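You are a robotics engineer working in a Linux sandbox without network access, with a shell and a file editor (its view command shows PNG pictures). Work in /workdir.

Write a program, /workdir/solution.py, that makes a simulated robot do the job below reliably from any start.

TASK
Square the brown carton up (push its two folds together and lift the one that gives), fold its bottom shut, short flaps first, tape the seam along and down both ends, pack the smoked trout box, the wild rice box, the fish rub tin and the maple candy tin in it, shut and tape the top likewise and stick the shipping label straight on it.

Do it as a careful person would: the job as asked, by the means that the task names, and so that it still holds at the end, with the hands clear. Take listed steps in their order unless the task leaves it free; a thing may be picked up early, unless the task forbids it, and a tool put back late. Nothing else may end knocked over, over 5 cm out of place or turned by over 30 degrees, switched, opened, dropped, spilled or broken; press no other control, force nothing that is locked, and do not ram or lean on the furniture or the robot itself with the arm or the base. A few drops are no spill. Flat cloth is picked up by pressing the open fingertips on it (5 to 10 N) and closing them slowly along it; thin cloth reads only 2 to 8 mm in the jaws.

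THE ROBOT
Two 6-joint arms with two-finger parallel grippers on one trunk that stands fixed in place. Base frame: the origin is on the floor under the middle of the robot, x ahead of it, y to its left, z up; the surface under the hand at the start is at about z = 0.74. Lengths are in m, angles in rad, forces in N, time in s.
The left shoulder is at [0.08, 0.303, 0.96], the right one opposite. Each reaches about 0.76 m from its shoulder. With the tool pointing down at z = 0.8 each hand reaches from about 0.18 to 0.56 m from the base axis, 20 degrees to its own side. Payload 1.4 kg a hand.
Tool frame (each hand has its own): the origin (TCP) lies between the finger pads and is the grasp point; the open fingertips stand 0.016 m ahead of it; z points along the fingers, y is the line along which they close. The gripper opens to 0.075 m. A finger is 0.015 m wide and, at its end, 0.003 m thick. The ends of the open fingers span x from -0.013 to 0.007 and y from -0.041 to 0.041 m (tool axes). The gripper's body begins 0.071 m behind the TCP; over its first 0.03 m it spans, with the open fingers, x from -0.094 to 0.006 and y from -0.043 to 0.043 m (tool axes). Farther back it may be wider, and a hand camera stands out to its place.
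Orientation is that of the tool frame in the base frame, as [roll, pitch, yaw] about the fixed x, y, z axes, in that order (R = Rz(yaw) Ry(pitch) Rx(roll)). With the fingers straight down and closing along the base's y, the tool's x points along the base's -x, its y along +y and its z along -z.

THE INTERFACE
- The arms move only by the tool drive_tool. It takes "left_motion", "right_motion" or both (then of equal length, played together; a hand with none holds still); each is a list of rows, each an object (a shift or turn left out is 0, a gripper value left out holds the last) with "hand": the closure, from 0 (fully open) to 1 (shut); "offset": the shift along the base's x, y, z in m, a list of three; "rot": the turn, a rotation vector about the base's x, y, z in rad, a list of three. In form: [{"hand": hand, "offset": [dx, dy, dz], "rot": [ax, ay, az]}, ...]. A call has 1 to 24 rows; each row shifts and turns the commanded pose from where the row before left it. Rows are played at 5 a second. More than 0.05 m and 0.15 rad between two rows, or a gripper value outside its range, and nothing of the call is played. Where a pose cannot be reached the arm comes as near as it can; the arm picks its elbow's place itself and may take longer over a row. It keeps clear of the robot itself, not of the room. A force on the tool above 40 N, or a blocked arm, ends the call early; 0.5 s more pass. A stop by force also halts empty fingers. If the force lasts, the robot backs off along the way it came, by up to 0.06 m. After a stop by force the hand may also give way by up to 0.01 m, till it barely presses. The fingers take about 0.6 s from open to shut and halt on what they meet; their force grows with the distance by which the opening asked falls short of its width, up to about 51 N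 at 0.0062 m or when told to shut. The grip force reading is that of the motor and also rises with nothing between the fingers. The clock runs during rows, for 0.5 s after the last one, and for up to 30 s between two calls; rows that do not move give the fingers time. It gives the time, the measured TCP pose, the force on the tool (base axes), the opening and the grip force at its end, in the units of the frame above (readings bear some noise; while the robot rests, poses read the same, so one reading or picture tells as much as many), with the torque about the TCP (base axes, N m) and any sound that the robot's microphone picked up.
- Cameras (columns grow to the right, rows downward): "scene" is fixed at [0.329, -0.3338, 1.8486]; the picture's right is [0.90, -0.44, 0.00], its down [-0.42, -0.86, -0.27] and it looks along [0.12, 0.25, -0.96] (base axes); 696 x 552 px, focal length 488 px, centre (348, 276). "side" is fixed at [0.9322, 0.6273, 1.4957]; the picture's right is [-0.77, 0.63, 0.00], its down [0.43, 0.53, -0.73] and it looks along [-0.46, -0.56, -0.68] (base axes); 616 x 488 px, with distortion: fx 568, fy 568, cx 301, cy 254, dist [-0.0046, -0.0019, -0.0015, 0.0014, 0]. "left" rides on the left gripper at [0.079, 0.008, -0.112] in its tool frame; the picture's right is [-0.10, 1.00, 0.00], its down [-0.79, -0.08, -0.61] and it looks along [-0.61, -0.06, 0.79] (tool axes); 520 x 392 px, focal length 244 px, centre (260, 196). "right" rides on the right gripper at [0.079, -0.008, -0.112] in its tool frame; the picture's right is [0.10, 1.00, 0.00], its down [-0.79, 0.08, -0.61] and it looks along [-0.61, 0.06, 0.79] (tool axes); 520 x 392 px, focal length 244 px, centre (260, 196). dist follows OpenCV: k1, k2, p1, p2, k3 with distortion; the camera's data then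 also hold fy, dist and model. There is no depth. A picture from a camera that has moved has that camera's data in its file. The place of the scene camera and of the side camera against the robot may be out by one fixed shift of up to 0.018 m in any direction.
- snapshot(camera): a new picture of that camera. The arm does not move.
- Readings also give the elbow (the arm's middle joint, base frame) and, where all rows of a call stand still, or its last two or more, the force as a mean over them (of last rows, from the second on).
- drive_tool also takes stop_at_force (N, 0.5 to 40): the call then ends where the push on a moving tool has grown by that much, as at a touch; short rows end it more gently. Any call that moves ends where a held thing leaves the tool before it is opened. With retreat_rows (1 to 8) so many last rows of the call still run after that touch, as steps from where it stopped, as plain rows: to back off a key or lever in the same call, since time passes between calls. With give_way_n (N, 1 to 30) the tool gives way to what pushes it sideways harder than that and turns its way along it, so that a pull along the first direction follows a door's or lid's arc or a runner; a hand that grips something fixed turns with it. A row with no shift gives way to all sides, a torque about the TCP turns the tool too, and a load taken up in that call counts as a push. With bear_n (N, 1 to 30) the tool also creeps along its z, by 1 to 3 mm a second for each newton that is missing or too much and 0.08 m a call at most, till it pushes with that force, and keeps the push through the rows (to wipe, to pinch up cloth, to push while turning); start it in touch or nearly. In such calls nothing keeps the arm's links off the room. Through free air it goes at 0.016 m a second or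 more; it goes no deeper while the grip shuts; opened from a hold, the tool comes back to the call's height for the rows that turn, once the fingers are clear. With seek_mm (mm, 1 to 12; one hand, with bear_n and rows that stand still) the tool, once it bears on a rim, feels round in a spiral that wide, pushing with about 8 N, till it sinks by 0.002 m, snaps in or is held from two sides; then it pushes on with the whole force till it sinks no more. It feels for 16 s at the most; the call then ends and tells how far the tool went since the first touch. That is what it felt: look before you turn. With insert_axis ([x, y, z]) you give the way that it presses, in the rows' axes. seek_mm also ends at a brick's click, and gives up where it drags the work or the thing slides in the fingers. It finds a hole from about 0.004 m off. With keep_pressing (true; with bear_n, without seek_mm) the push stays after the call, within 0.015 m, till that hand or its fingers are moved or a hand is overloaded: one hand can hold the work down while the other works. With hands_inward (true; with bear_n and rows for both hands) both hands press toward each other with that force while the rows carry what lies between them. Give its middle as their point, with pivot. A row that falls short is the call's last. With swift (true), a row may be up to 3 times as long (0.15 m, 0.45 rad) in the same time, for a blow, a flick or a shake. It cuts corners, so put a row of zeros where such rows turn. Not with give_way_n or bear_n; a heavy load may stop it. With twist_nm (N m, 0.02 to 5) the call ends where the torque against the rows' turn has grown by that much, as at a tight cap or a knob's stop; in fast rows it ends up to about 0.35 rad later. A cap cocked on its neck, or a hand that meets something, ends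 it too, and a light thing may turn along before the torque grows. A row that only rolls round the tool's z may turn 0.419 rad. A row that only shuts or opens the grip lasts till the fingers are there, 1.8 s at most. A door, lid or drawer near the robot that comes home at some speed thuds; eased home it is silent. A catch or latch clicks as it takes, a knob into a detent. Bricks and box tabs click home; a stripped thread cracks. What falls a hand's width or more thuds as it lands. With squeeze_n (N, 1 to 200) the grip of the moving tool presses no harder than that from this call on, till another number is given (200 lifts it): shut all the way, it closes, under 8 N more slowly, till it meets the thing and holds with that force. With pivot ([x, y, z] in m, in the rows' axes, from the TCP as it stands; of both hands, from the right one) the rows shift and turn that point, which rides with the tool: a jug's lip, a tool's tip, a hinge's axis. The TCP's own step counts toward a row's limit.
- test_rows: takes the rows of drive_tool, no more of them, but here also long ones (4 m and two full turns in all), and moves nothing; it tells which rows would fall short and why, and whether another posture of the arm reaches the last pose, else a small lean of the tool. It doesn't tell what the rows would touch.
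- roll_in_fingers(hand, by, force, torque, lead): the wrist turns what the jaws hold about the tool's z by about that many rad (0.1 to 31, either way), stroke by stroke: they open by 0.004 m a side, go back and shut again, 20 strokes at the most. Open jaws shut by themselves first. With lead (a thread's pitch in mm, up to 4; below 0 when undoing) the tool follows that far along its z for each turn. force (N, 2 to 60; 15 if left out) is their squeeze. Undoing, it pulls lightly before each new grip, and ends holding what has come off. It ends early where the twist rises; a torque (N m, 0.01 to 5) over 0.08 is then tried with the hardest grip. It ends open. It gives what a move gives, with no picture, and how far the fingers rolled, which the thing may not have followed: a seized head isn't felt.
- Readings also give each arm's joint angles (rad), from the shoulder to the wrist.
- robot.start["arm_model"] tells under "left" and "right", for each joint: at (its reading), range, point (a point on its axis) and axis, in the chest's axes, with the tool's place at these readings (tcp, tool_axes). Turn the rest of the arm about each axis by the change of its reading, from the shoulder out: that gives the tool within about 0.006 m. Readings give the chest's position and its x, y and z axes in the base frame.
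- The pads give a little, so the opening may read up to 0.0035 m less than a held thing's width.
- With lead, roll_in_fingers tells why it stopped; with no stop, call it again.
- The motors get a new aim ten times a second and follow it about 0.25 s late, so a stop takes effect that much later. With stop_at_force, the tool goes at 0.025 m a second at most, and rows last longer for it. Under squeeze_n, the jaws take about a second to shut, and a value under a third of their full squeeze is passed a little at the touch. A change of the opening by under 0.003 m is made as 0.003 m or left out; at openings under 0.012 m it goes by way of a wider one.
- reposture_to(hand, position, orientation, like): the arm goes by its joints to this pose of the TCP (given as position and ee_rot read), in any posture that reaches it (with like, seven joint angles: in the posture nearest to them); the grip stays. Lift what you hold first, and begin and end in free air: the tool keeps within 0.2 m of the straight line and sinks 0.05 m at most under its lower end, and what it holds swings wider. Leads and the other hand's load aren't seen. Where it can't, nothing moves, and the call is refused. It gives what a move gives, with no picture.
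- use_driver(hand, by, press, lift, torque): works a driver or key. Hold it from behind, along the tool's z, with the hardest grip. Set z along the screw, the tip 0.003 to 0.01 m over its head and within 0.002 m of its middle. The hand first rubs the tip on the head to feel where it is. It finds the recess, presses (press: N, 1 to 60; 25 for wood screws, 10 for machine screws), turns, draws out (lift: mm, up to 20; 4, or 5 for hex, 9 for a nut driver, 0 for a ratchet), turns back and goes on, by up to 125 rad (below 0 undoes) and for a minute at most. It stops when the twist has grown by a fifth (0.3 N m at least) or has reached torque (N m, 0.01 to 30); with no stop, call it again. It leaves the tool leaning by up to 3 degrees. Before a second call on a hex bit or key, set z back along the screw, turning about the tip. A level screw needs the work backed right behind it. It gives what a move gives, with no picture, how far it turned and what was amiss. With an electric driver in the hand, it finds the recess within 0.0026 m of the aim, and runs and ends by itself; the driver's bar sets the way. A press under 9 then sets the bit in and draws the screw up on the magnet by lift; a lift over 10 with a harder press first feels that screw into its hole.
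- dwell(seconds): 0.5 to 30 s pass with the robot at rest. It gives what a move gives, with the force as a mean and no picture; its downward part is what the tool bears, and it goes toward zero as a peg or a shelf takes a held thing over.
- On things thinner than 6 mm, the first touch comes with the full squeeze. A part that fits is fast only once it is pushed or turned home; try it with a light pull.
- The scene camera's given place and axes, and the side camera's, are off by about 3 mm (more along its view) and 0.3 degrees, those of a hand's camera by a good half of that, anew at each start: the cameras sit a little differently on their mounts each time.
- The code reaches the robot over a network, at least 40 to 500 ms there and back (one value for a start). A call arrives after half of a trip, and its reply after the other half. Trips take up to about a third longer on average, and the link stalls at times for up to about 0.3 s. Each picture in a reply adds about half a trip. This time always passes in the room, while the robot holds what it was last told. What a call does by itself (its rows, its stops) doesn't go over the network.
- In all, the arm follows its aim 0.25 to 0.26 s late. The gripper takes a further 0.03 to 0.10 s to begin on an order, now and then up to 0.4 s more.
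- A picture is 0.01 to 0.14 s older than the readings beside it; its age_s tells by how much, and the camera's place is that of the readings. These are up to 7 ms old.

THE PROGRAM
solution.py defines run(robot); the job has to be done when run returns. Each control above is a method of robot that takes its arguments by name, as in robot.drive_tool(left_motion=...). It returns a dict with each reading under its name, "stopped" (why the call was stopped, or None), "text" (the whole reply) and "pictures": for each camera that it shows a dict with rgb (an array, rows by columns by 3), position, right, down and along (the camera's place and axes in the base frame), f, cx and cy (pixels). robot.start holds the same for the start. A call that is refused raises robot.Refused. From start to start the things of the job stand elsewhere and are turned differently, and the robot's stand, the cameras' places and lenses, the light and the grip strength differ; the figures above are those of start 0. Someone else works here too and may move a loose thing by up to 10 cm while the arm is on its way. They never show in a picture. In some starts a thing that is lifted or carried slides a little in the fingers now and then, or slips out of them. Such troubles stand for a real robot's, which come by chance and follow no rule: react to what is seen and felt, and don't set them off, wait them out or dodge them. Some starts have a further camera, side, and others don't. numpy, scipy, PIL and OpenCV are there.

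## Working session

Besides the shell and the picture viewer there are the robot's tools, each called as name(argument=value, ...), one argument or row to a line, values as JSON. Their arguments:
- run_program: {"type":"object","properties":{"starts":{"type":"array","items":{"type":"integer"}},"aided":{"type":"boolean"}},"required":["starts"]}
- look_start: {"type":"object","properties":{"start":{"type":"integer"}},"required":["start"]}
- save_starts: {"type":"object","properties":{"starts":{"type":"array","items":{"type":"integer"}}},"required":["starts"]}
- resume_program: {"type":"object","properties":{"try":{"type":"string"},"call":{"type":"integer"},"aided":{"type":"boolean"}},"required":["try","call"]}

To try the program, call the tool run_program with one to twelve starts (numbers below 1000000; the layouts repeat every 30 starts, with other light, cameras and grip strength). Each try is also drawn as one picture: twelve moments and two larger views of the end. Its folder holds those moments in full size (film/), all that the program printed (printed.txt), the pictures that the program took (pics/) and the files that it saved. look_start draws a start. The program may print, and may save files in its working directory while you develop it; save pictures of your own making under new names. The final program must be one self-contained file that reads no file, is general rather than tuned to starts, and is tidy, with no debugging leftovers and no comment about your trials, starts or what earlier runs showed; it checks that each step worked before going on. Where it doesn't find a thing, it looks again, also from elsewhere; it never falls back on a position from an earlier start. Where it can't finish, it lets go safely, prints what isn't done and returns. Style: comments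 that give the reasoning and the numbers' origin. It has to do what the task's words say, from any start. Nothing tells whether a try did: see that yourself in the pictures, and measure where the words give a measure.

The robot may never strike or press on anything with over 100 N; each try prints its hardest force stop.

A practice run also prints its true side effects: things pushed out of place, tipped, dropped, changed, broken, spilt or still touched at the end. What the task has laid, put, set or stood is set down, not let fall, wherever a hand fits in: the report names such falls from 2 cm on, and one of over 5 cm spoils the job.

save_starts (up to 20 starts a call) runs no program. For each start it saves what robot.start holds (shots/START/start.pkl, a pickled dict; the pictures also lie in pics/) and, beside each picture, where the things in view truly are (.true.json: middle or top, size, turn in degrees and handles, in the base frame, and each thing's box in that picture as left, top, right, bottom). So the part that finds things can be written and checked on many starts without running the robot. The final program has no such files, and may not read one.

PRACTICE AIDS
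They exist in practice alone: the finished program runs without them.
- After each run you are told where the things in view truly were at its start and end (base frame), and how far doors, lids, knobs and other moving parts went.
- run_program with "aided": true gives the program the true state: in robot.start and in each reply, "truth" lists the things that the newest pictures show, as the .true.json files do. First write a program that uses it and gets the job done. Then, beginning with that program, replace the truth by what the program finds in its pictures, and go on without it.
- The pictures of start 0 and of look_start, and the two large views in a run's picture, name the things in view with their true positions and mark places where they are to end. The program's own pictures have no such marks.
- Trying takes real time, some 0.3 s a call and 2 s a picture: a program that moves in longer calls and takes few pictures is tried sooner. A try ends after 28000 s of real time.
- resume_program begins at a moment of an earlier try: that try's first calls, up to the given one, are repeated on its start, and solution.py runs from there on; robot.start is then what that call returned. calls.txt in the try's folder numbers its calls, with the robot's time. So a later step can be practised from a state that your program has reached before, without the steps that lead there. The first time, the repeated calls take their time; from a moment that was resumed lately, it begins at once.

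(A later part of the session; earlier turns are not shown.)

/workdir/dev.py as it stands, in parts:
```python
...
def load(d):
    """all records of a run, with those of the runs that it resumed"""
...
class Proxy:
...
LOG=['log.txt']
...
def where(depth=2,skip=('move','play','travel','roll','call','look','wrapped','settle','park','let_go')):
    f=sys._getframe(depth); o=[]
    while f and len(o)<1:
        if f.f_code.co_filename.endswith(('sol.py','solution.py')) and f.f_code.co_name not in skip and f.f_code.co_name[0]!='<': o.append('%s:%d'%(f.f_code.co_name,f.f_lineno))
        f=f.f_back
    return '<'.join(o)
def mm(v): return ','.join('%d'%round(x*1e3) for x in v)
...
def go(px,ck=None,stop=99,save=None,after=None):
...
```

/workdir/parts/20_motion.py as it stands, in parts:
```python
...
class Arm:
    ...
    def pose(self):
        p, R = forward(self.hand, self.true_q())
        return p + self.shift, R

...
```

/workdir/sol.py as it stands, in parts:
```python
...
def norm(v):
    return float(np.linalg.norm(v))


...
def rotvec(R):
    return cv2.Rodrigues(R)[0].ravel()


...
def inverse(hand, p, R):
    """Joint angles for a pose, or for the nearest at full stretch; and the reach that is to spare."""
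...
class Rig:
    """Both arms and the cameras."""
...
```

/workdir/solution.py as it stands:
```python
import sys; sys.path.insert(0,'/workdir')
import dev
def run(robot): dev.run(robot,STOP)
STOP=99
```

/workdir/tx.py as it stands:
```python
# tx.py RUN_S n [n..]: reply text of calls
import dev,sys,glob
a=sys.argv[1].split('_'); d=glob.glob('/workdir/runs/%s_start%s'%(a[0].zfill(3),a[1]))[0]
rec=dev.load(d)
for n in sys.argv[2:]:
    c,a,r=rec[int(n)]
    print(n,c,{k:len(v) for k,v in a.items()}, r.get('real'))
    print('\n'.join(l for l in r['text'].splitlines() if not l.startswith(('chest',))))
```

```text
truly, at the end (base frame, m): brown carton middle [0.243, -0.663, 0.935], turned -164.0 degrees; wild rice box middle [0.227, -0.578, 0.951], turned -75.0 degrees; maple candy tin middle [0.313, -0.607, 0.911], turned -74.0 degrees; shipping label middle [0.552, -0.555, 0.815], turned -110.0 degrees; brown carton right top flap middle [0.156, -0.613, 0.985], turned to 118.8 degrees (shut 90.0, open 0.0); brown carton right wall middle [0.118, -0.616, 0.961], turned to 92.1 degrees (shut 90.0, open 0.0); brown carton back wall middle [0.206, -0.507, 0.971], turned to 87.9 degrees (shut 90.0, open 0.0); brown carton back top flap middle [0.218, -0.525, 1.06], turned to -0.8 degrees (shut 90.0, open 0.0); brown carton front top flap middle [0.255, -0.681, 1.024], turned to -0.4 degrees (shut 90.0, open 0.0); brown carton left top flap middle [0.305, -0.575, 1.011], turned to 64.7 degrees (shut 90.0, open 0.0); brown carton left wall middle [0.332, -0.554, 0.946], turned to 92.1 degrees (shut 90.0, open 0.0); blue tape gun middle [0.286, -0.356, 0.769], turned -85.0 degrees; leaflet middle [0.798, -0.007, 0.873], turned -79.0 degrees
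truly, parts that move: brown carton right bottom flap turns from 90 (shut) to 0 (open) degrees: -0 at the start, -0.1 to 155.5 on the way, 91 at the end; brown carton back bottom flap turns from 90 (shut) to 0 (open) degrees: 0 at the start, -19.2 to 90.4 on the way, 89.9 at the end; brown carton right wall turns from 90 (shut) to 0 (open) degrees: 2 at the start, 2 to 92.3 on the way, 92.1 at the end; brown carton back wall turns from 90 (shut) to 0 (open) degrees: 178 at the start, 45 to 178 on the way, 87.9 at the end; brown carton left bottom flap turns from 90 (shut) to 0 (open) degrees: 0 at the start, -4.6 to 128 on the way, 89.7 at the end; brown carton left wall turns from 90 (shut) to 0 (open) degrees: 2 at the start, 2 to 135 on the way, 92.1 at the end; brown carton left top flap turns from 90 (shut) to 0 (open) degrees: 0 at the start, -8.4 to 111 on the way, 64.7 at the end; brown carton front top flap turns from 90 (shut) to 0 (open) degrees: 0 at the start, -0.8 to 2.3 on the way, -0.4 at the end
453 FAILED the carton does not stand open @shut_top:1962 fold_shut:1738 see_while_held:1618 see_open:1532

start 5: the program ran to its end; ended at 581 s after 317 calls; force stops 0; side effects: none; picture: runs/101_start5/film.png
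truly, at the start (base frame, m): smoked trout box middle [0.314, 0.424, 0.754], turned 12.0 degrees; brown carton inside top [0.455, 0.157, 0.823], turned -103.0 degrees; wild rice box middle [0.476, 0.348, 0.758], turned -121.0 degrees; fish rub tin middle [0.322, 0.285, 0.759], turned -102.0 degrees; maple candy tin middle [0.31, 0.178, 0.759], turned -116.0 degrees; shipping label middle [0.365, -0.429, 0.815], turned -109.0 degrees; brown carton back bottom flap middle [0.373, 0.012, 0.751], turned to 0.0 degrees (shut 90.0, open 0.0); brown carton right bottom flap middle [0.37, -0.018, 0.745], turned to -0.0 degrees (shut 90.0, open 0.0); brown carton left bottom flap middle [0.42, 0.196, 0.748], turned to 0.0 degrees (shut 90.0, open 0.0); brown carton front bottom flap middle [0.409, 0.168, 0.742], turned to 0.0 degrees (shut 90.0, open 0.0); brown carton back wall middle [0.462, -0.009, 0.751], turned to 178.0 degrees (shut 90.0, open 0.0); brown carton right wall middle [0.455, -0.038, 0.745], turned to 2.0 degrees (shut 90.0, open 0.0); brown carton left wall middle [0.505, 0.177, 0.748], turned to 2.0 degrees (shut 90.0, open 0.0); brown carton right top flap middle [0.541, -0.058, 0.745], turned to -0.0 degrees (shut 90.0, open 0.0); blue tape gun middle [0.431, -0.237, 0.769], turned 3.0 degrees; brown carton back top flap middle [0.551, -0.029, 0.751], turned to 0.0 degrees (shut 90.0, open 0.0)
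truly, at the end (base frame, m): brown carton middle [0.367, -0.113, 0.871], turned -89.0 degrees; smoked trout box middle [0.343, 0.359, 0.754], turned 30.0 degrees; brown carton inside top [0.448, -0.111, 0.916], turned -89.0 degrees; wild rice box middle [0.512, 0.37, 0.758], turned -180.0 degrees; fish rub tin middle [0.443, 0.459, 0.759], turned -102.0 degrees; maple candy tin middle [0.38, 0.528, 0.759], turned -116.0 degrees; shipping label middle [0.365, -0.429, 0.815], turned -109.0 degrees; brown carton right wall middle [0.451, -0.22, 0.871], turned to 91.9 degrees (shut 90.0, open 0.0); brown carton right bottom flap middle [0.449, -0.18, 0.916], turned to 93.7 degrees (shut 90.0, open 0.0); label feeder middle [0.39, -0.437, 0.777], turned -109.0 degrees; blue tape gun middle [0.505, -0.414, 0.769], turned -78.0 degrees; brown carton right top flap middle [0.451, -0.22, 0.784], turned to 0.0 degrees (shut 90.0, open 0.0); brown carton front bottom flap middle [0.399, -0.112, 0.946], turned to 53.3 degrees (shut 90.0, open 0.0); brown carton back bottom flap middle [0.498, -0.105, 0.947], turned to 53.0 degrees (shut 90.0, open 0.0); brown carton back wall middle [0.53, -0.104, 0.871], turned to 88.1 degrees (shut 90.0, open 0.0); brown carton back top flap middle [0.529, -0.104, 0.78], turned to 1.3 degrees (shut 90.0, open 0.0)
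truly, parts that move: brown carton back bottom flap turns from 90 (shut) to 0 (open) degrees: 0 at the start, -18.1 to 90.6 on the way, 53 at the end; brown carton right bottom flap turns from 90 (shut) to 0 (open) degrees: -0 at the start, -0 to 154.5 on the way, 93.7 at the end; brown carton left bottom flap turns from 90 (shut) to 0 (open) degrees: 0 at the start, -6.1 to 127.6 on the way, 90 at the end; brown carton front bottom flap turns from 90 (shut) to 0 (open) degrees: 0 at the start, -1.5 to 90.3 on the way, 53.3 at the end; brown carton back wall turns from 90 (shut) to 0 (open) degrees: 178 at the start, 45 to 178 on the way, 88.1 at the end; brown carton right wall turns from 90 (shut) to 0 (open) degrees: 2 at the start, 2 to 135 on the way, 91.9 at the end; brown carton left wall turns from 90 (shut) to 0 (open) degrees: 2 at the start, 2 to 135 on the way, 92.2 at the end; brown carton right top flap turns from 90 (shut) to 0 (open) degrees: -0 at the start, -0 to -0 on the way, 0 at the end
315 FAILED the tape gun could not be taken @tape_bottom:1958 tape_seam:1944 use_gun:1902 lay_tape:1853 fetch_gun:1796 take_gun:1180 move_gun:1230 take_gun:1199

start 14: the program ran to its end; ended at 1206 s after 666 calls; force stops 0; side effects: none; picture: runs/101_start14/film.png
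truly, at the start (base frame, m): brown carton middle [0.477, 0.002, 0.742], turned -85.0 degrees; smoked trout box middle [0.508, 0.178, 0.754], turned -6.0 degrees; brown carton inside top [0.433, -0.002, 0.823], turned -85.0 degrees; wild rice box middle [0.527, 0.309, 0.758], turned -112.0 degrees; fish rub tin middle [0.711, 0.177, 0.759], turned -95.0 degrees; maple candy tin middle [0.694, 0.022, 0.759], turned 142.0 degrees; shipping label middle [0.649, -0.559, 0.815], turned -86.0 degrees; brown carton back bottom flap middle [0.401, -0.165, 0.751], turned to 0.0 degrees (shut 90.0, open 0.0); brown carton front bottom flap middle [0.386, -0.006, 0.742], turned to 0.0 degrees (shut 90.0, open 0.0); brown carton left bottom flap middle [0.387, 0.024, 0.748], turned to 0.0 degrees (shut 90.0, open 0.0); brown carton back wall middle [0.492, -0.157, 0.751], turned to 178.0 degrees (shut 90.0, open 0.0); brown carton left wall middle [0.474, 0.032, 0.748], turned to 2.0 degrees (shut 90.0, open 0.0); brown carton back top flap middle [0.583, -0.148, 0.751], turned to 0.0 degrees (shut 90.0, open 0.0); brown carton front top flap middle [0.568, 0.011, 0.742], turned to 0.0 degrees (shut 90.0, open 0.0); brown carton left top flap middle [0.561, 0.041, 0.748], turned to 0.0 degrees (shut 90.0, open 0.0); blue tape gun middle [0.554, -0.342, 0.769], turned -1.0 degrees
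truly, at the end (base frame, m): brown carton middle [0.531, -0.103, 0.792], turned -86.0 degrees; smoked trout box middle [0.439, -0.108, 0.757], turned 3.0 degrees; brown carton inside top [0.449, -0.109, 0.748], turned -86.0 degrees; wild rice box middle [0.443, -0.107, 0.789], turned -176.0 degrees; fish rub tin middle [0.405, -0.045, 0.767], turned 107.0 degrees; maple candy tin middle [0.485, -0.038, 0.767], turned 81.0 degrees; shipping label middle [0.415, -0.108, 0.845], turned 2.0 degrees
truly, parts that move: brown carton back bottom flap turns from 90 (shut) to 0 (open) degrees: 0 at the start, -19.1 to 90.6 on the way, 90 at the end; brown carton front bottom flap turns from 90 (shut) to 0 (open) degrees: 0 at the start, -0.9 to 90.3 on the way, 90 at the end; brown carton left bottom flap turns from 90 (shut) to 0 (open) degrees: 0 at the start, -5.7 to 130.6 on the way, 89.7 at the end; brown carton back wall turns from 90 (shut) to 0 (open) degrees: 178 at the start, 45 to 178 on the way, 88.2 at the end; brown carton left wall turns from 90 (shut) to 0 (open) degrees: 2 at the start, 2 to 135 on the way, 91.8 at the end; brown carton back top flap turns from 90 (shut) to 0 (open) degrees: 0 at the start, -1.5 to 90.3 on the way, 90.3 at the end; brown carton front top flap turns from 90 (shut) to 0 (open) degrees: 0 at the start, -1 to 90.4 on the way, 90.2 at the end; brown carton left top flap turns from 90 (shut) to 0 (open) degrees: 0 at the start, -5.2 to 123.4 on the way, 90 at the end
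666 ok

start 16: the program ran to its end; ended at 1700 s after 916 calls; force stops 0; side effects: none; picture: runs/101_start16/film.png
truly, at the start (base frame, m): brown carton middle [0.38, 0.1, 0.742], turned -90.0 degrees; smoked trout box middle [0.27, 0.33, 0.754], turned -87.0 degrees; brown carton inside top [0.335, 0.1, 0.823], turned -90.0 degrees; wild rice box middle [0.368, 0.288, 0.758], turned 86.0 degrees; fish rub tin middle [0.447, 0.401, 0.759], turned 83.0 degrees; maple candy tin middle [0.357, 0.432, 0.759], turned 81.0 degrees; shipping label middle [0.385, -0.43, 0.815], turned -90.0 degrees; label feeder middle [0.411, -0.43, 0.777], turned -90.0 degrees; blue tape gun middle [0.379, -0.27, 0.769], turned 0.0 degrees; brown carton left bottom flap middle [0.293, 0.13, 0.748], turned to 0.0 degrees (shut 90.0, open 0.0); brown carton left wall middle [0.38, 0.13, 0.748], turned to 2.0 degrees (shut 90.0, open 0.0); brown carton front bottom flap middle [0.289, 0.1, 0.742], turned to 0.0 degrees (shut 90.0, open 0.0); brown carton right bottom flap middle [0.293, -0.09, 0.745], turned to -0.0 degrees (shut 90.0, open 0.0); brown carton right wall middle [0.38, -0.09, 0.745], turned to 2.0 degrees (shut 90.0, open 0.0); brown carton left top flap middle [0.467, 0.13, 0.748], turned to 0.0 degrees (shut 90.0, open 0.0); brown carton back bottom flap middle [0.289, -0.06, 0.751], turned to 0.0 degrees (shut 90.0, open 0.0)
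truly, at the end (base frame, m): brown carton middle [0.531, -0.033, 0.792], turned -88.0 degrees; smoked trout box middle [0.442, -0.036, 0.757], turned -178.0 degrees; brown carton inside top [0.449, -0.036, 0.748], turned -88.0 degrees; wild rice box middle [0.438, -0.034, 0.789], turned 3.0 degrees; fish rub tin middle [0.409, 0.026, 0.767], turned -6.0 degrees; maple candy tin middle [0.49, 0.03, 0.767], turned -6.0 degrees; shipping label middle [0.417, -0.042, 0.845], turned 0.0 degrees; label feeder middle [0.411, -0.43, 0.777], turned -90.0 degrees
truly, parts that move: brown carton left bottom flap turns from 90 (shut) to 0 (open) degrees: 0 at the start, -6.3 to 131.1 on the way, 89.7 at the end; brown carton left wall turns from 90 (shut) to 0 (open) degrees: 2 at the start, 2 to 135 on the way, 92 at the end; brown carton front bottom flap turns from 90 (shut) to 0 (open) degrees: 0 at the start, -1.4 to 90.3 on the way, 90 at the end; brown carton right bottom flap turns from 90 (shut) to 0 (open) degrees: -0 at the start, -0 to 94.2 on the way, 89.7 at the end; brown carton right wall turns from 90 (shut) to 0 (open) degrees: 2 at the start, 2 to 92.3 on the way, 92 at the end; brown carton left top flap turns from 90 (shut) to 0 (open) degrees: 0 at the start, -5.7 to 124.6 on the way, 89.9 at the end; brown carton back bottom flap turns from 90 (shut) to 0 (open) degrees: 0 at the start, -18.4 to 90.6 on the way, 90 at the end; brown carton front top flap turns from 90 (shut) to 0 (open) degrees: 0 at the start, -2.4 to 90.4 on the way, 90.2 at the end
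916 ok

start 19: the program ran to its end; ended at 1513 s after 661 calls; force stops 1, the hardest at 40 N; side effects: none; picture: runs/101_start19/film.png
truly, at the start (base frame, m): brown carton middle [0.298, 0.118, 0.742], turned -74.0 degrees; smoked trout box middle [0.236, 0.407, 0.754], turned -85.0 degrees; brown carton inside top [0.256, 0.105, 0.823], turned -74.0 degrees; wild rice box middle [0.359, 0.424, 0.758], turned 171.0 degrees; fish rub tin middle [0.401, 0.308, 0.759], turned -86.0 degrees; maple candy tin middle [0.502, 0.335, 0.759], turned -58.0 degrees; shipping label middle [0.459, -0.416, 0.815], turned -112.0 degrees; brown carton back bottom flap middle [0.256, -0.061, 0.751], turned to 0.0 degrees (shut 90.0, open 0.0); brown carton back wall middle [0.343, -0.036, 0.751], turned to 178.0 degrees (shut 90.0, open 0.0); brown carton front bottom flap middle [0.211, 0.092, 0.742], turned to 0.0 degrees (shut 90.0, open 0.0); brown carton left bottom flap middle [0.206, 0.122, 0.748], turned to 0.0 degrees (shut 90.0, open 0.0); brown carton left wall middle [0.29, 0.147, 0.748], turned to 2.0 degrees (shut 90.0, open 0.0); brown carton back top flap middle [0.431, -0.01, 0.751], turned to 0.0 degrees (shut 90.0, open 0.0); brown carton front top flap middle [0.386, 0.144, 0.742], turned to 0.0 degrees (shut 90.0, open 0.0); brown carton left top flap middle [0.374, 0.171, 0.748], turned to 0.0 degrees (shut 90.0, open 0.0); blue tape gun middle [0.369, -0.238, 0.769], turned -6.0 degrees
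truly, at the end (base frame, m): brown carton middle [0.525, 0.0, 0.792], turned -86.0 degrees; smoked trout box middle [0.439, -0.003, 0.757], turned -176.0 degrees; brown carton inside top [0.443, -0.005, 0.748], turned -86.0 degrees; wild rice box middle [0.434, 0.0, 0.789], turned -175.0 degrees; fish rub tin middle [0.402, 0.058, 0.767], turned -164.0 degrees; maple candy tin middle [0.479, 0.067, 0.767], turned -144.0 degrees; shipping label middle [0.407, -0.007, 0.845], turned 2.0 degrees; label feeder middle [0.483, -0.425, 0.777], turned -112.0 degrees
truly, parts that move: brown carton back bottom flap turns from 90 (shut) to 0 (open) degrees: 0 at the start, -18.8 to 90.7 on the way, 90 at the end; brown carton back wall turns from 90 (shut) to 0 (open) degrees: 178 at the start, 45 to 178 on the way, 88.2 at the end; brown carton front bottom flap turns from 90 (shut) to 0 (open) degrees: 0 at the start, -1.3 to 90.4 on the way, 90 at the end; brown carton left bottom flap turns from 90 (shut) to 0 (open) degrees: 0 at the start, -4.9 to 132.4 on the way, 89.7 at the end; brown carton left wall turns from 90 (shut) to 0 (open) degrees: 2 at the start, 2 to 135 on the way, 91.8 at the end; brown carton back top flap turns from 90 (shut) to 0 (open) degrees: 0 at the start, -1.5 to 90.3 on the way, 90.3 at the end; brown carton front top flap turns from 90 (shut) to 0 (open) degrees: 0 at the start, -0.9 to 90.4 on the way, 90.1 at the end; brown carton left top flap turns from 90 (shut) to 0 (open) degrees: 0 at the start, -5.5 to 122.9 on the way, 90 at the end
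661 ok

start 1: the program ran to its end; ended at 1274 s after 644 calls; force stops 1, the hardest at 40 N; side effects: none; picture: runs/101_start1/film.png
truly, at the start (base frame, m): brown carton middle [0.499, -0.005, 0.742], turned -125.0 degrees; smoked trout box middle [0.35, 0.322, 0.754], turned -91.0 degrees; brown carton inside top [0.462, 0.02, 0.823], turned -125.0 degrees; wild rice box middle [0.446, 0.196, 0.758], turned 177.0 degrees; fish rub tin middle [0.564, 0.247, 0.759], turned -124.0 degrees; maple candy tin middle [0.447, 0.302, 0.759], turned -160.0 degrees; shipping label middle [0.434, -0.541, 0.815], turned -64.0 degrees; brown carton back bottom flap middle [0.333, -0.084, 0.751], turned to 0.0 degrees (shut 90.0, open 0.0); brown carton back wall middle [0.407, -0.137, 0.751], turned to 178.0 degrees (shut 90.0, open 0.0); brown carton front bottom flap middle [0.424, 0.047, 0.742], turned to 0.0 degrees (shut 90.0, open 0.0); brown carton back top flap middle [0.482, -0.189, 0.751], turned to 0.0 degrees (shut 90.0, open 0.0); brown carton left bottom flap middle [0.445, 0.069, 0.748], turned to 0.0 degrees (shut 90.0, open 0.0); brown carton left wall middle [0.516, 0.019, 0.748], turned to 2.0 degrees (shut 90.0, open 0.0); brown carton front top flap middle [0.574, -0.058, 0.742], turned to 0.0 degrees (shut 90.0, open 0.0); brown carton left top flap middle [0.588, -0.031, 0.748], turned to 0.0 degrees (shut 90.0, open 0.0); blue tape gun middle [0.521, -0.344, 0.769], turned -10.0 degrees
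truly, at the end (base frame, m): brown carton middle [0.535, -0.105, 0.792], turned -84.0 degrees; smoked trout box middle [0.445, -0.113, 0.757], turned -175.0 degrees; brown carton inside top [0.454, -0.113, 0.748], turned -84.0 degrees; wild rice box middle [0.448, -0.11, 0.789], turned -172.0 degrees; fish rub tin middle [0.406, -0.048, 0.767], turned 155.0 degrees; maple candy tin middle [0.486, -0.039, 0.767], turned 118.0 degrees; shipping label middle [0.42, -0.119, 0.845], turned 5.0 degrees; label feeder middle [0.458, -0.529, 0.777], turned -64.0 degrees
truly, parts that move: brown carton back bottom flap turns from 90 (shut) to 0 (open) degrees: 0 at the start, -20 to 90.6 on the way, 90 at the end; brown carton back wall turns from 90 (shut) to 0 (open) degrees: 178 at the start, 45 to 178 on the way, 88.3 at the end; brown carton front bottom flap turns from 90 (shut) to 0 (open) degrees: 0 at the start, -0.5 to 90.3 on the way, 90 at the end; brown carton back top flap turns from 90 (shut) to 0 (open) degrees: 0 at the start, -2.5 to 90.3 on the way, 90.3 at the end; brown carton left bottom flap turns from 90 (shut) to 0 (open) degrees: 0 at the start, -5.2 to 130.3 on the way, 89.7 at the end; brown carton left wall turns from 90 (shut) to 0 (open) degrees: 2 at the start, 2 to 135 on the way, 91.7 at the end; brown carton front top flap turns from 90 (shut) to 0 (open) degrees: 0 at the start, -0.5 to 90.4 on the way, 90.2 at the end; brown carton left top flap turns from 90 (shut) to 0 (open) degrees: 0 at the start, -5.9 to 125.9 on the way, 90 at the end
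644 ok

start 4: the program ran to its end; ended at 1153 s after 621 calls; force stops 0; side effects: none; picture: runs/101_start4/film.png
truly, at the start (base frame, m): brown carton middle [0.456, 0.113, 0.742], turned -69.0 degrees; smoked trout box middle [0.378, 0.35, 0.754], turned -134.0 degrees; brown carton inside top [0.414, 0.097, 0.823], turned -69.0 degrees; wild rice box middle [0.607, 0.438, 0.758], turned 165.0 degrees; fish rub tin middle [0.671, 0.315, 0.759], turned 22.0 degrees; maple candy tin middle [0.566, 0.336, 0.759], turned 69.0 degrees; shipping label middle [0.581, -0.513, 0.815], turned -94.0 degrees; brown carton back bottom flap middle [0.429, -0.069, 0.751], turned to 0.0 degrees (shut 90.0, open 0.0); brown carton front bottom flap middle [0.371, 0.08, 0.742], turned to 0.0 degrees (shut 90.0, open 0.0); brown carton left bottom flap middle [0.363, 0.109, 0.748], turned to 0.0 degrees (shut 90.0, open 0.0); brown carton back wall middle [0.514, -0.036, 0.751], turned to 178.0 degrees (shut 90.0, open 0.0); brown carton left wall middle [0.445, 0.141, 0.748], turned to 2.0 degrees (shut 90.0, open 0.0); brown carton back top flap middle [0.599, -0.003, 0.751], turned to 0.0 degrees (shut 90.0, open 0.0); brown carton front top flap middle [0.541, 0.146, 0.742], turned to 0.0 degrees (shut 90.0, open 0.0); brown carton left top flap middle [0.526, 0.173, 0.748], turned to 0.0 degrees (shut 90.0, open 0.0); brown carton right top flap middle [0.606, -0.032, 0.745], turned to -0.0 degrees (shut 90.0, open 0.0)
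truly, at the end (base frame, m): brown carton middle [0.53, -0.049, 0.792], turned -86.0 degrees; smoked trout box middle [0.445, -0.054, 0.757], turned -176.0 degrees; brown carton inside top [0.448, -0.055, 0.748], turned -86.0 degrees; wild rice box middle [0.441, -0.051, 0.789], turned -176.0 degrees; fish rub tin middle [0.405, 0.008, 0.767], turned -103.0 degrees; maple candy tin middle [0.488, 0.022, 0.767], turned -16.0 degrees; shipping label middle [0.409, -0.06, 0.845], turned 3.0 degrees
truly, parts that move: brown carton back bottom flap turns from 90 (shut) to 0 (open) degrees: 0 at the start, -18.8 to 90.4 on the way, 90 at the end; brown carton front bottom flap turns from 90 (shut) to 0 (open) degrees: 0 at the start, 0 to 90.4 on the way, 90 at the end; brown carton left bottom flap turns from 90 (shut) to 0 (open) degrees: 0 at the start, -5.7 to 130.1 on the way, 89.7 at the end; brown carton back wall turns from 90 (shut) to 0 (open) degrees: 178 at the start, 45 to 178 on the way, 88.3 at the end; brown carton left wall turns from 90 (shut) to 0 (open) degrees: 2 at the start, 2 to 135 on the way, 91.7 at the end; brown carton back top flap turns from 90 (shut) to 0 (open) degrees: 0 at the start, -2 to 90.3 on the way, 90.3 at the end; brown carton front top flap turns from 90 (shut) to 0 (open) degrees: 0 at the start, -3.4 to 90.4 on the way, 90.2 at the end; brown carton left top flap turns from 90 (shut) to 0 (open) degrees: 0 at the start, -4.9 to 125.3 on the way, 90 at the end
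621 ok

start 6: the program ran to its end; ended at 884 s after 452 calls; force stops 0; side effects: post carton back top is still touched; post carton front top is still touched; picture: runs/101_start6/film.png
truly, at the start (base frame, m): brown carton middle [0.468, 0.098, 0.742], turned -81.0 degrees; smoked trout box middle [0.306, 0.443, 0.754], turned -101.0 degrees; brown carton inside top [0.424, 0.09, 0.823], turned -81.0 degrees; wild rice box middle [0.491, 0.323, 0.758], turned 97.0 degrees; fish rub tin middle [0.423, 0.432, 0.759], turned 29.0 degrees; maple candy tin middle [0.53, 0.439, 0.759], turned -96.0 degrees; shipping label middle [0.374, -0.471, 0.815], turned -88.0 degrees; brown carton back bottom flap middle [0.404, -0.075, 0.751], turned to 0.0 degrees (shut 90.0, open 0.0); brown carton front bottom flap middle [0.378, 0.083, 0.742], turned to 0.0 degrees (shut 90.0, open 0.0); brown carton left bottom flap middle [0.377, 0.113, 0.748], turned to 0.0 degrees (shut 90.0, open 0.0); brown carton back wall middle [0.494, -0.06, 0.751], turned to 178.0 degrees (shut 90.0, open 0.0); brown carton left wall middle [0.463, 0.127, 0.748], turned to 2.0 degrees (shut 90.0, open 0.0); blue tape gun middle [0.432, -0.274, 0.769], turned 22.0 degrees; brown carton back top flap middle [0.584, -0.045, 0.751], turned to 0.0 degrees (shut 90.0, open 0.0); brown carton right top flap middle [0.585, -0.076, 0.745], turned to -0.0 degrees (shut 90.0, open 0.0); brown carton front top flap middle [0.558, 0.112, 0.742], turned to 0.0 degrees (shut 90.0, open 0.0)
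truly, at the end (base frame, m): brown carton middle [0.534, -0.105, 0.792], turned -85.0 degrees; maple candy tin middle [0.486, -0.034, 0.767], turned -179.0 degrees; shipping label middle [0.374, -0.471, 0.815], turned -88.0 degrees; brown carton front top flap middle [0.502, -0.108, 0.867], turned to 53.9 degrees (shut 90.0, open 0.0); brown carton back top flap middle [0.375, -0.113, 0.884], turned to 6.1 degrees (shut 90.0, open 0.0); brown carton left top flap middle [0.445, -0.038, 0.842], turned to 86.0 degrees (shut 90.0, open 0.0); brown carton right top flap middle [0.46, -0.18, 0.835], turned to 95.9 degrees (shut 90.0, open 0.0); brown carton back wall middle [0.371, -0.113, 0.792], turned to 88.1 degrees (shut 90.0, open 0.0); brown carton left wall middle [0.443, 0.002, 0.792], turned to 91.9 degrees (shut 90.0, open 0.0); brown carton right wall middle [0.462, -0.221, 0.792], turned to 91.9 degrees (shut 90.0, open 0.0); leaflet middle [0.737, 0.084, 0.873], turned -86.0 degrees; blue tape gun middle [0.539, -0.41, 0.769], turned -70.0 degrees; label feeder middle [0.4, -0.47, 0.777], turned -88.0 degrees
truly, parts that move: brown carton back bottom flap turns from 90 (shut) to 0 (open) degrees: 0 at the start, -19.3 to 90.6 on the way, 90 at the end; brown carton front bottom flap turns from 90 (shut) to 0 (open) degrees: 0 at the start, -1.3 to 90.4 on the way, 90 at the end; brown carton left bottom flap turns from 90 (shut) to 0 (open) degrees: 0 at the start, -5.6 to 130.2 on the way, 89.7 at the end; brown carton back wall turns from 90 (shut) to 0 (open) degrees: 178 at the start, 45 to 178 on the way, 88.1 at the end; brown carton left wall turns from 90 (shut) to 0 (open) degrees: 2 at the start, 2 to 135 on the way, 91.9 at the end; brown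 carton back top flap turns from 90 (shut) to 0 (open) degrees: 0 at the start, -2.6 to 7.2 on the way, 6.1 at the end; brown carton right top flap turns from 90 (shut) to 0 (open) degrees: -0 at the start, -0.2 to 157.4 on the way, 95.9 at the end; brown carton front top flap turns from 90 (shut) to 0 (open) degrees: 0 at the start, -0.9 to 90.4 on the way, 53.9 at the end
450 FAILED an arm stopped (stopped in row 3 (right hand): the arm was blocked; the commanded pose is now the measured one) @shut_top:1962 fold_shut:1742 fold_near_flap:1705 press_over:1651

start 10: the program ran to its end; ended at 1240 s after 661 calls; force stops 0; side effects: none; picture: runs/101_start10/film.png
truly, at the start (base frame, m): brown carton middle [0.398, 0.083, 0.742], turned -86.0 degrees; smoked trout box middle [0.381, 0.377, 0.754], turned 40.0 degrees; brown carton inside top [0.354, 0.08, 0.823], turned -86.0 degrees; wild rice box middle [0.443, 0.261, 0.758], turned -160.0 degrees; fish rub tin middle [0.597, 0.423, 0.759], turned 168.0 degrees; maple candy tin middle [0.632, 0.306, 0.759], turned 35.0 degrees; shipping label middle [0.397, -0.43, 0.815], turned -128.0 degrees; brown carton back bottom flap middle [0.317, -0.082, 0.751], turned to 0.0 degrees (shut 90.0, open 0.0); brown carton back wall middle [0.409, -0.076, 0.751], turned to 178.0 degrees (shut 90.0, open 0.0); brown carton front bottom flap middle [0.307, 0.077, 0.742], turned to 0.0 degrees (shut 90.0, open 0.0); brown carton left bottom flap middle [0.309, 0.108, 0.748], turned to 0.0 degrees (shut 90.0, open 0.0); brown carton left wall middle [0.396, 0.113, 0.748], turned to 2.0 degrees (shut 90.0, open 0.0); brown carton back top flap middle [0.5, -0.07, 0.751], turned to 0.0 degrees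 (shut 90.0, open 0.0); brown carton front top flap middle [0.489, 0.089, 0.742], turned to 0.0 degrees (shut 90.0, open 0.0); brown carton left top flap middle [0.484, 0.119, 0.748], turned to 0.0 degrees (shut 90.0, open 0.0); blue tape gun middle [0.547, -0.233, 0.769], turned 3.0 degrees
truly, at the end (base frame, m): brown carton middle [0.529, 0.009, 0.792], turned -87.0 degrees; smoked trout box middle [0.444, 0.008, 0.757], turned 5.0 degrees; brown carton inside top [0.447, 0.005, 0.748], turned -87.0 degrees; wild rice box middle [0.448, 0.004, 0.789], turned -178.0 degrees; fish rub tin middle [0.409, 0.076, 0.767], turned 82.0 degrees; maple candy tin middle [0.488, 0.08, 0.767], turned -52.0 degrees; shipping label middle [0.408, -0.001, 0.845], turned 1.0 degrees; label feeder middle [0.418, -0.446, 0.777], turned -128.0 degrees
truly, parts that move: brown carton back bottom flap turns from 90 (shut) to 0 (open) degrees: 0 at the start, -20.1 to 90.6 on the way, 90 at the end; brown carton back wall turns from 90 (shut) to 0 (open) degrees: 178 at the start, 45 to 178 on the way, 88.3 at the end; brown carton front bottom flap turns from 90 (shut) to 0 (open) degrees: 0 at the start, 0 to 90.3 on the way, 90 at the end; brown carton left bottom flap turns from 90 (shut) to 0 (open) degrees: 0 at the start, -4.7 to 128.7 on the way, 89.7 at the end; brown carton left wall turns from 90 (shut) to 0 (open) degrees: 2 at the start, 2 to 135 on the way, 91.7 at the end; brown carton back top flap turns from 90 (shut) to 0 (open) degrees: 0 at the start, -1.6 to 90.3 on the way, 90.3 at the end; brown carton front top flap turns from 90 (shut) to 0 (open) degrees: 0 at the start, -2.7 to 90.4 on the way, 90.2 at the end; brown carton left top flap turns from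 90 (shut) to 0 (open) degrees: 0 at the start, -5.7 to 125.2 on the way, 90 at the end
661 ok
```

```bash
cd /workdir && ./lg 101_2 432 453 | cut -c1-170; echo; ./lg 101_6 424 450 | cut -c1-150
```

```text
432 carry_by_flaps:1562 L[2,3,-1 r1 w2.6] R[1,-2,-1 r1 w2.6] 
433 carry_by_flaps:1565 L[-7,4,-3 r2 w2.6] R[-1,0,-3 r1 w2.6] c 448,-100,794 h6.1 t89 w92 T[2 0 -0 -2] 
434 carry_by_flaps:1566 L[-6,4,-1 r2 w2.6] R[-1,0,0 r1 w2.6] 
437 fold_short_flaps:1592 L[1,0,-1 r0 w2.6] R[-2,-1,-5 r1 w55.4] c 458,-108,792 h6.4 t90 w92 T[-5 3 -0 -2] 
439 fold_short_flaps:1593 R[-1,-7,-1 r2 w55.3] c 458,-108,792 h6.4 t90 w92 T[-5 122 - -1] 
440 fold_short_flaps:1594 R[-3,1,2 r0 w75.0] c 458,-108,792 h6.4 t90 w92 T[-6 68 -0 -1] 
443 fold_short_flaps:1596 R[-4,1,-2 r1 w75.0] c 458,-108,792 h6.4 t90 w92 T[-6 120 - -1] 
444 fold_short_flaps:1597 R[-5,5,-3 r0 w71.7] c 458,-118,793 h6.4 t90 w92 T[-8 120 - -1] 
445 fold_short_flaps:1606 L[1,-5,1 r2 w54.6] c 460,-125,792 h6.4 t90 w92 T[-1 121 - -1] 
447 fold_short_flaps:1607 L[9,2,47 r5 w54.7] D85 c 461,-134,792 h5.6 t90 w92 T[56 122 -0 -0] 
448 fold_short_flaps:1608 L[-3,-1,-1 r0 w34.7] T[30 122 -0 -0] 
450 fold_short_flaps:1610 L[-2,-13,18 r4 w34.3] c 461,-134,792 h5.6 t90 w92 T[73 122 - -0] 
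451 fold_short_flaps:1611 R[0,-34,-45 r12 w75.3] c 466,-162,863 h4.0 t88 w92 T[111 114 - -0] 
452 see_while_held:1617 R[-12,-1,-10 r3 w72.8] T[65 119 -0 -1] 
453 = fit_carton (334,222 h0.5 (-4.53 14.1 95 95 -91) -0.211) T T[65 119 -0 -1]
== 453 FAILED the carton does not stand open @shut_top:1962 fold_shut:1738 see_while_held:1618 see_open:1532

424 fold_short_flaps:1611 R[-2,0,-4 r1 w70.0] c 458,-106,792 h6.9 t90 w92 T[102 96 -0 3] 
425 see_while_held:1617 R[-2,3,-2 r1 w70.0] T[102 96 -0 3] 
426 = fit_carton (454,-105 h7.2 (4.38 -2.91 95 95 -2.5) 0.585) T T[102 96 -0 3]
428 fold_far_flap:1679 R[0,1,5 r1 w50.2] 
430 fold_far_flap:1681 R[3,0,-3 r0 w50.2] T[102 96 5 4] 
431 press_over:1651 L[3,5,1 r1 w35.3] R[0,0,-3 r1 w50.5] c 456,-106,792 h6.1 t90 w92 T[102 96 16 1] 
432 press_over:1651 L[2,5,0 r1 w35.6] R[0,0,-5 r1 w50.5] c 454,-108,792 h5.4 t90 w92 T[102 96 26 1] 
433 press_over:1651 L[2,5,0 r1 w35.6] R[3,0,-3 r1 w50.5] c 454,-108,792 h5.1 t90 w92 T[102 96 42 1] 
434 press_over:1651 L[2,5,0 r1 w35.3] R[4,1,-4 r1 w50.5] c 454,-108,792 h5.1 t90 w92 T[102 96 58 1] 
435 press_over:1651 L[2,3,1 r1 w35.3] R[3,0,-7 r1 w50.2] c 454,-108,792 h5.1 t90 w92 T[102 96 78 1] 
436 press_over:1651 L[1,2,1 r1 w35.0] R[10,0,3 r4 w50.2] c 454,-108,792 h5.1 t90 w92 T[102 96 90 1] 
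437 press_over:1656 R[10,1,3 r3 w50.2] 
438 press_over:1658 L[2,3,1 r1 w35.3] R[-10,-1,-13 r3 w50.2] c 454,-108,792 h5.1 t90 w92 T[102 96 88 2] 
439 press_over:1658 L[1,2,1 r1 w35.0] R[-1,1,-3 r0 w50.2] c 454,-108,792 h5.1 t90 w92 T[102 96 55 2] 
440 press_over:1658 L[1,2,1 r1 w35.0] R[-4,1,-5 r0 w50.2] c 454,-108,792 h5.1 t90 w92 T[102 96 51 2] 
441 fold_far_flap:1683 R[-2,1,-4 r1 w50.2] T[102 96 51 2] 
443 see_while_held:1617 R[-3,2,0 r0 w50.2] 
444 = fit_carton (451,-106 h5.0 (2.5 50.9 95 95 -1.25) 0.536) T T[102 96 51 2]
446 fold_near_flap:1700 R[-2,-3,3 r0] T[103 96 51 2] 
447 fold_near_flap:1701 R[6,1,2 r2] T[103 96 58 2] 
448 fold_near_flap:1704 L[1,1,-6 r1 w60.1] c 454,-109,792 h5.7 t90 w92 T[86 96 58 2] 
449 press_over:1651 L[-2,4,-7 r1 w60.4] R[1,1,1 r1] c 453,-109,792 h5.1 t90 w92 T[87 96 62 7] 
450 press_over:1651 L[0,0,0 r0 w60.1] R[0,0,0 r0] c 452,-110,792 h4.9 t90 w92 T[86 96 53 6] 
== 450 FAILED an arm stopped (stopped in row 3 (right hand): the arm was blocked; the commanded pose is now the measured one) @shut_top:1962 fold_shut
```

```bash
cd /workdir && grep -n "spot_gun\|still_there [TF]\|move_gun\|fetch_gun\|reach:" runs/101_start5/log.txt | awk -F'[: ]' '$2>215' | cut -d: -f2- | cut -c1-120 | head -40
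```

```text
255  = spot_gun 517,-342 h-86.2  T -
258  = still_there True 
259 491s reach:396 R[2,-1,3 r0 w55.4]  B[90 94 90 89] 
260 492s reach:398* R[-1,0,-2 r0 w55.4] 
269  = spot_gun 467,-328 h-79.9  T -
270  = spot_gun 466,-328 h-79.5  T -
274  = still_there True 
275 515s reach:396 R[2,-2,18 r1 w55.0]  B[90 94 90 90] 
278  = spot_gun 467,-328 h-79.9  T -
281  = still_there True 
282 526s reach:396 R[2,-1,15 r1 w54.7]  B[90 94 90 90] 
285  = spot_gun 467,-329 h-79.5  T -
289  = still_there True 
290 538s reach:396 R[6,0,12 r1 w54.7]  B[90 94 90 90] 
293  = spot_gun 466,-329 h-79.5  T -
297  = still_there True 
298 549s reach:396 R[6,1,14 r1 w54.7]  B[90 94 90 90] 
301  = spot_gun 466,-329 h-79.5  T -
304  = still_there True 
305 560s reach:396 R[4,2,13 r1 w54.7]  B[90 94 90 90] 
308  = spot_gun 467,-328 h-79.9  T -
311  = still_there True 
312 571s reach:396 R[2,0,14 r1 w54.7]  B[90 94 90 90] 
== 315 FAILED the tape gun could not be taken @tape_bottom:1958 tape_seam:1944 use_gun:1902 lay_tape:1853 fetch_gun:1796
```

```bash
cd /workdir && ./lg 101_5 255 276 | cut -c1-150; ./py tx.py 101_5 262 263| grep -i "stop\|heard\|drive\|right_pos"; ./py t15.py 2>&1 | tail -3; cat t15.py; ls runs/101_start5/film runs/101_start2/film
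```

```text
255 = spot_gun 517,-342 h-86.2 T -
257 take_gun:1187 R[0,-1,1 r1 w55.4] B[90 94 90 89] G 520,-339,769 y-85 t0 
258 = share still_there 0.033
258 = still_there True 
259 reach:396 R[2,-1,3 r0 w55.4] B[90 94 90 89] 
261 take_gun:1190 R[0,0,-2 r0 w21.8] B[90 94 90 89] G 518,-340,769 y-86 t0 
263 take_gun:1194 R[-1,-2,4 r1] c 450,-110,871 h0.8 t90 w92 B[90 94 90 90] G 469,-327,769 y-78 t0 
264 take_gun:1197 R[-5,5,0 r2] 
265 take_gun:1197 R[-5,6,-1 r2 w54.7] 
266 take_gun:1198 R[-7,6,-18 r4 w54.7] c 451,-110,871 h0.5 t90 w92 B[90 94 90 90] G 469,-327,769 y-78 t0 
268 take_gun:1177 R[-5,10,-13 r3 w54.7] B[90 94 90 90] T[0 - -1 2] G - 
269 = spot_gun 467,-328 h-79.9 T -
270 = spot_gun 466,-328 h-79.5 T -
271 take_gun:1187 R[2,-2,3 r1 w54.7] c 451,-110,871 h0.5 t90 w92 G 469,-327,769 y-78 t0 
274 = share still_there 0.059
274 = still_there True 
275 reach:396 R[2,-2,18 r1 w55.0] B[90 94 90 90] 
276 take_gun:1198 R[-4,0,-4 r1 w54.7] c 451,-110,871 h0.5 t90 w92 B[90 94 90 90] T[0 - - 2] G - 
262 drive_tool {'right_motion': 8} 262
right_position: [0.5277, -0.4014, 0.9065]
stopped in row 8 (right hand): the held thing left the tool; the commanded pose is now the measured one
263 drive_tool {'left_motion': 3, 'right_motion': 3} 263
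right_position: [0.5204, -0.3966, 0.9215]
from views import *
d='runs/099_start29'; rec=dev.load(d)
ims=[dev.unpack_reply(rec[n][2])['pictures'][rec[n][1]['camera']]['rgb'] for n in (238,240,242,244)]
ims=[cv2.resize(i,(560,430)) for i in ims]
cv2.imwrite('v/m.png',np.vstack([np.hstack(ims[:2]),np.hstack(ims[2:])])[...,::-1])
runs/101_start2/film:
00_0s.png
01_80s.png
02_187s.png
03_297s.png
04_455s.png
05_580s.png
06_680s.png
07_744s.png
08_779s.png
09_797s.png
10_868s.png
11_873s.png

runs/101_start5/film:
00_0s.png
01_51s.png
02_90s.png
03_132s.png
04_199s.png
05_278s.png
06_347s.png
07_432s.png
08_480s.png
09_508s.png
10_542s.png
11_581s.png
```

```bash
cd /workdir && ./py tx.py 101_6 449 450 | grep -v "left_\|truth" | cut -c1-260; cat > t20.py <<'E'
import dev,sys
from dev import *
rec=dev.load('runs/101_start6')
for n in (447,449,450):
    for h,m in rec[n][1].items(): print(n,h,[(dev.mm(r['offset']),dev.mm(r['rot'])) for r in m])
E
./py t20.py; grep -h "fold_short_flaps:159[67]" runs/101*/log.txt runs/099*/log.txt | grep -o "159[67].*" | awk '{print $1,$4,$(NF-2)}' | sort | uniq -c | sort -k2,2 -k4n | awk '{printf "%s:%s %s %s; ",$1,$2,$3,$4}'
```

```text
time: 881.5
right_position: [0.5478, -0.1299, 0.8315]
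right_ee_rot: [-2.707, 0.738, -1.204]
right_contact_force: [7.9, -0.4, 3.8]
right_wrist_torque: [-0.1, 0.15, 0.09]
right_grip_width: 0.0
right_grasp_force: 44.6
right_joint angles: [0.178, 0.745, 0.0, 1.536, 0.44, 0.826, -1.421]
right_elbow: [0.2559, -0.2651, 1.1541]
left joints allow a turn about the tool's z of: [1.222, -2.793]
right joints allow a turn about the tool's z of: [3.491, -0.524]
time: 883.3
right_position: [0.5591, -0.1286, 0.8367]
right_ee_rot: [-2.628, 0.722, -1.15]
right_contact_force: [0.6, 0.4, -0.7]
right_wrist_torque: [0.05, 0.08, 0.08]
right_grip_width: 0.0
right_grasp_force: 45.5
right_joint angles: [0.178, 0.744, 0.0, 1.538, 0.386, 0.827, -1.428]
right_elbow: [0.255, -0.265, 1.1541]
left joints allow a turn about the tool's z of: [1.222, -2.793]
right joints allow a turn about the tool's z of: [3.491, -0.524]
stops so far: 1
stopped in row 3 (right hand): the arm was blocked; the commanded pose is now the measured one
447 right_motion [('4,-2,-21', '-3,16,-3'), ('8,-1,-16', '0,0,-3'), ('12,0,-11', '3,-16,-2'), ('7,1,-16', '0,0,0'), ('7,1,-16', '0,0,0'), ('-4,-1,-20', '-3,16,0'), ('0,0,-15', '0,0,0'), ('0,0,-15', '0,0,0'), ('-14,1,8', '0,-10,-4')]
449 left_motion [('19,2,6', '-14,-61,24'), ('13,1,4', '-2,-48,16'), ('13,1,5', '-2,-48,17')]
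449 right_motion [('-13,-1,-10', '-8,61,-1'), ('-13,-1,-10', '-8,61,-1'), ('-14,-1,-9', '-8,61,-1')]
450 left_motion [('8,7,-8', '25,-35,23'), ('11,5,-2', '16,-45,22'), ('10,5,-2', '16,-42,22')]
450 right_motion [('-14,-1,-8', '-9,62,-1'), ('-14,-1,-8', '-9,62,-1'), ('-7,-1,-3', '-4,28,-1')]
1:1596 w74.9] -; 1:1596 w75.0] 120; 1:1596 w74.9] 123; 1:1596 w75.1] 124; 2:1596 w74.5] 124; 2:1596 w74.6] 124; 2:1596 w74.8] 124; 3:1596 w74.9] 124; 1:1596 w74.5] 125; 1:1596 w75.0] 125; 2:1596 w74.9] 125; 1:1596 w74.7] 126; 1:1596 w74.8] 126; 1:1596 w74.9] 126; 1:1596 w75.0] 126; 1:1596 w75.1] 126; 1:1596 w74.9] 128; 1:1597 w23.9] -; 1:1597 w71.7] 120; 1:1597 w23.5] 154; 1:1597 w23.8] 154; 1:1597 w23.9] 154; 2:1597 w23.7] 154; 1:1597 w23.3] 155; 1:1597 w23.4] 155; 1:1597 w23.5] 155; 1:1597 w23.8] 155; 1:1597 w21.9] 156; 1:1597 w22.4] 156; 1:1597 w22.6] 156; 1:1597 w23.3] 156; 3:1597 w22.3] 156; 1:1597 w21.1] 157; 1:1597 w21.6] 157; 1:1597 w21.8] 157; 1:1597 w22.0] 157; 1:1597 w21.3] 158; 
```

```bash
cd /workdir && cat > t21.py <<'E'
# gaps (command against read pose and against estimated true pose) at the end of pressing calls, by hand and place
import dev,sys,glob,pickle,os
from dev import *
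d=sys.argv[1]; rec=dev.load(d); dev.LOG[0]='/dev/null'
px=dev.Proxy(None,rec,max(rec)); out=[]
C=Rig.call
def call(self,control,**a):
    prev={h:(A.read_pose,A.pose(),A.read_q) for h,A in self.arms.items()}
    r=C(self,control,**a)
    if control=='drive_tool':
        for h,A in self.arms.items():
            if h+'_motion' not in a: continue
            rd,tr,q=prev[h] if r['stopped'] else (A.read_pose,A.pose(),A.read_q)
            out.append((d[5:],px.n,h[0],where(2).split(':')[0],(r['stopped'] or '')[15:45],norm(A.sent[0]-rd[0]),norm(A.sent[0]-tr[0]),norm(rotvec(A.sent[1]@rd[1].T)),norm(rotvec(A.sent[1]@tr[1].T)),np.abs(inverse(h,*A.sent)[0]-q),norm(A.push)))
    return r
Rig.call=call
try: dev.go(px)
except dev.Diverged: pass
pickle.dump(out,open('v/gap_%s.pkl'%d[5:],'wb'))
E
ls -d runs/101_* | xargs -P2 -n1 ./py t21.py >/dev/null; cat > t22.py <<'E'
import pickle,glob,numpy as np
np.set_printoptions(precision=2,suppress=True,linewidth=200)
R=[r for f in glob.glob('v/gap_*.pkl') for r in pickle.load(open(f,'rb'))]
P=lambda r:print(*r[:5],'pos %.3f %.3f rot %.3f %.3f'%r[5:9],r[9],'%.0fN'%r[10])
for r in R:
    if r[4] and 'held' not in r[4] and 'the hel' not in r[4]: P(r)
ok=[r for r in R if not r[4]]
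for k in (5,6,7,8):
    print('top by',k); [P(r) for r in sorted(ok,key=lambda r:-r[k])[:3]]
print('hook'); [P(r) for r in sorted((r for r in ok if r[2]=='r' and r[3]=='press_over'),key=lambda r:-r[5])[:6]]
E
./py t22.py
```

```text
101_start1 582 r set_down 3 (right hand): the force on t pos 0.033 0.035 rot 0.277 0.232 [0.07 0.33 0.27 0.2  0.05 0.06] 0N
101_start6 450 l press_over 3 (right hand): the arm was bl pos 0.062 0.066 rot 0.264 0.325 [0.04 0.03 0.01 0.18 0.17 0.09] 10N
101_start6 450 r press_over 3 (right hand): the arm was bl pos 0.086 0.096 rot 0.330 0.424 [0.02 0.04 0.06 0.2  0.01 0.05] 9N
101_start19 250 r set_down 3 (right hand): the force on t pos 0.040 0.040 rot 0.075 0.072 [0.   0.15 0.04 0.23 0.06 0.  ] 0N
top by 5
101_start29 515 l lay_tape  pos 0.094 0.100 rot 0.270 0.284 [0.01 0.08 0.06 0.12 0.03 0.01] 12N
101_start4 542 l lay_tape  pos 0.093 0.093 rot 0.263 0.229 [0.01 0.09 0.06 0.12 0.03 0.01] 12N
101_start4 276 l lay_tape  pos 0.093 0.092 rot 0.275 0.241 [0.   0.09 0.07 0.12 0.03 0.01] 12N
top by 6
101_start29 515 l lay_tape  pos 0.094 0.100 rot 0.270 0.284 [0.01 0.08 0.06 0.12 0.03 0.01] 12N
101_start1 514 l hold_seam  pos 0.091 0.100 rot 0.266 0.278 [0.01 0.1  0.06 0.09 0.07 0.  ] 18N
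101_start16 602 l lay_tape  pos 0.092 0.099 rot 0.271 0.283 [0.01 0.11 0.05 0.1  0.1  0.  ] 18N
top by 7
101_start16 562 r press_over  pos 0.087 0.093 rot 0.347 0.387 [0.04 0.04 0.03 0.24 0.01 0.05] 9N
101_start16 561 r press_over  pos 0.087 0.093 rot 0.346 0.386 [0.04 0.04 0.04 0.23 0.01 0.05] 9N
101_start5 238 r press_over  pos 0.083 0.086 rot 0.337 0.320 [0.02 0.03 0.06 0.21 0.03 0.05] 10N
top by 8
101_start6 187 r press_over  pos 0.076 0.087 rot 0.306 0.399 [0.02 0.03 0.06 0.18 0.02 0.05] 10N
101_start14 172 l open_folds  pos 0.080 0.086 rot 0.337 0.398 [0.09 0.03 0.   0.01 0.3  0.08] 20N
101_start29 105 l open_folds  pos 0.079 0.084 rot 0.326 0.393 [0.09 0.02 0.01 0.02 0.29 0.07] 20N
hook
101_start16 561 r press_over  pos 0.087 0.093 rot 0.346 0.386 [0.04 0.04 0.04 0.23 0.01 0.05] 9N
101_start16 562 r press_over  pos 0.087 0.093 rot 0.347 0.387 [0.04 0.04 0.03 0.24 0.01 0.05] 9N
101_start10 473 r press_over  pos 0.087 0.091 rot 0.334 0.301 [0.02 0.04 0.05 0.21 0.01 0.05] 10N
101_start10 472 r press_over  pos 0.087 0.090 rot 0.331 0.295 [0.02 0.04 0.05 0.21 0.01 0.05] 9N
101_start1 498 r press_over  pos 0.086 0.086 rot 0.328 0.266 [0.02 0.03 0.06 0.2  0.01 0.04] 9N
101_start1 499 r press_over  pos 0.086 0.087 rot 0.326 0.268 [0.02 0.03 0.06 0.2  0.01 0.04] 11N
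```

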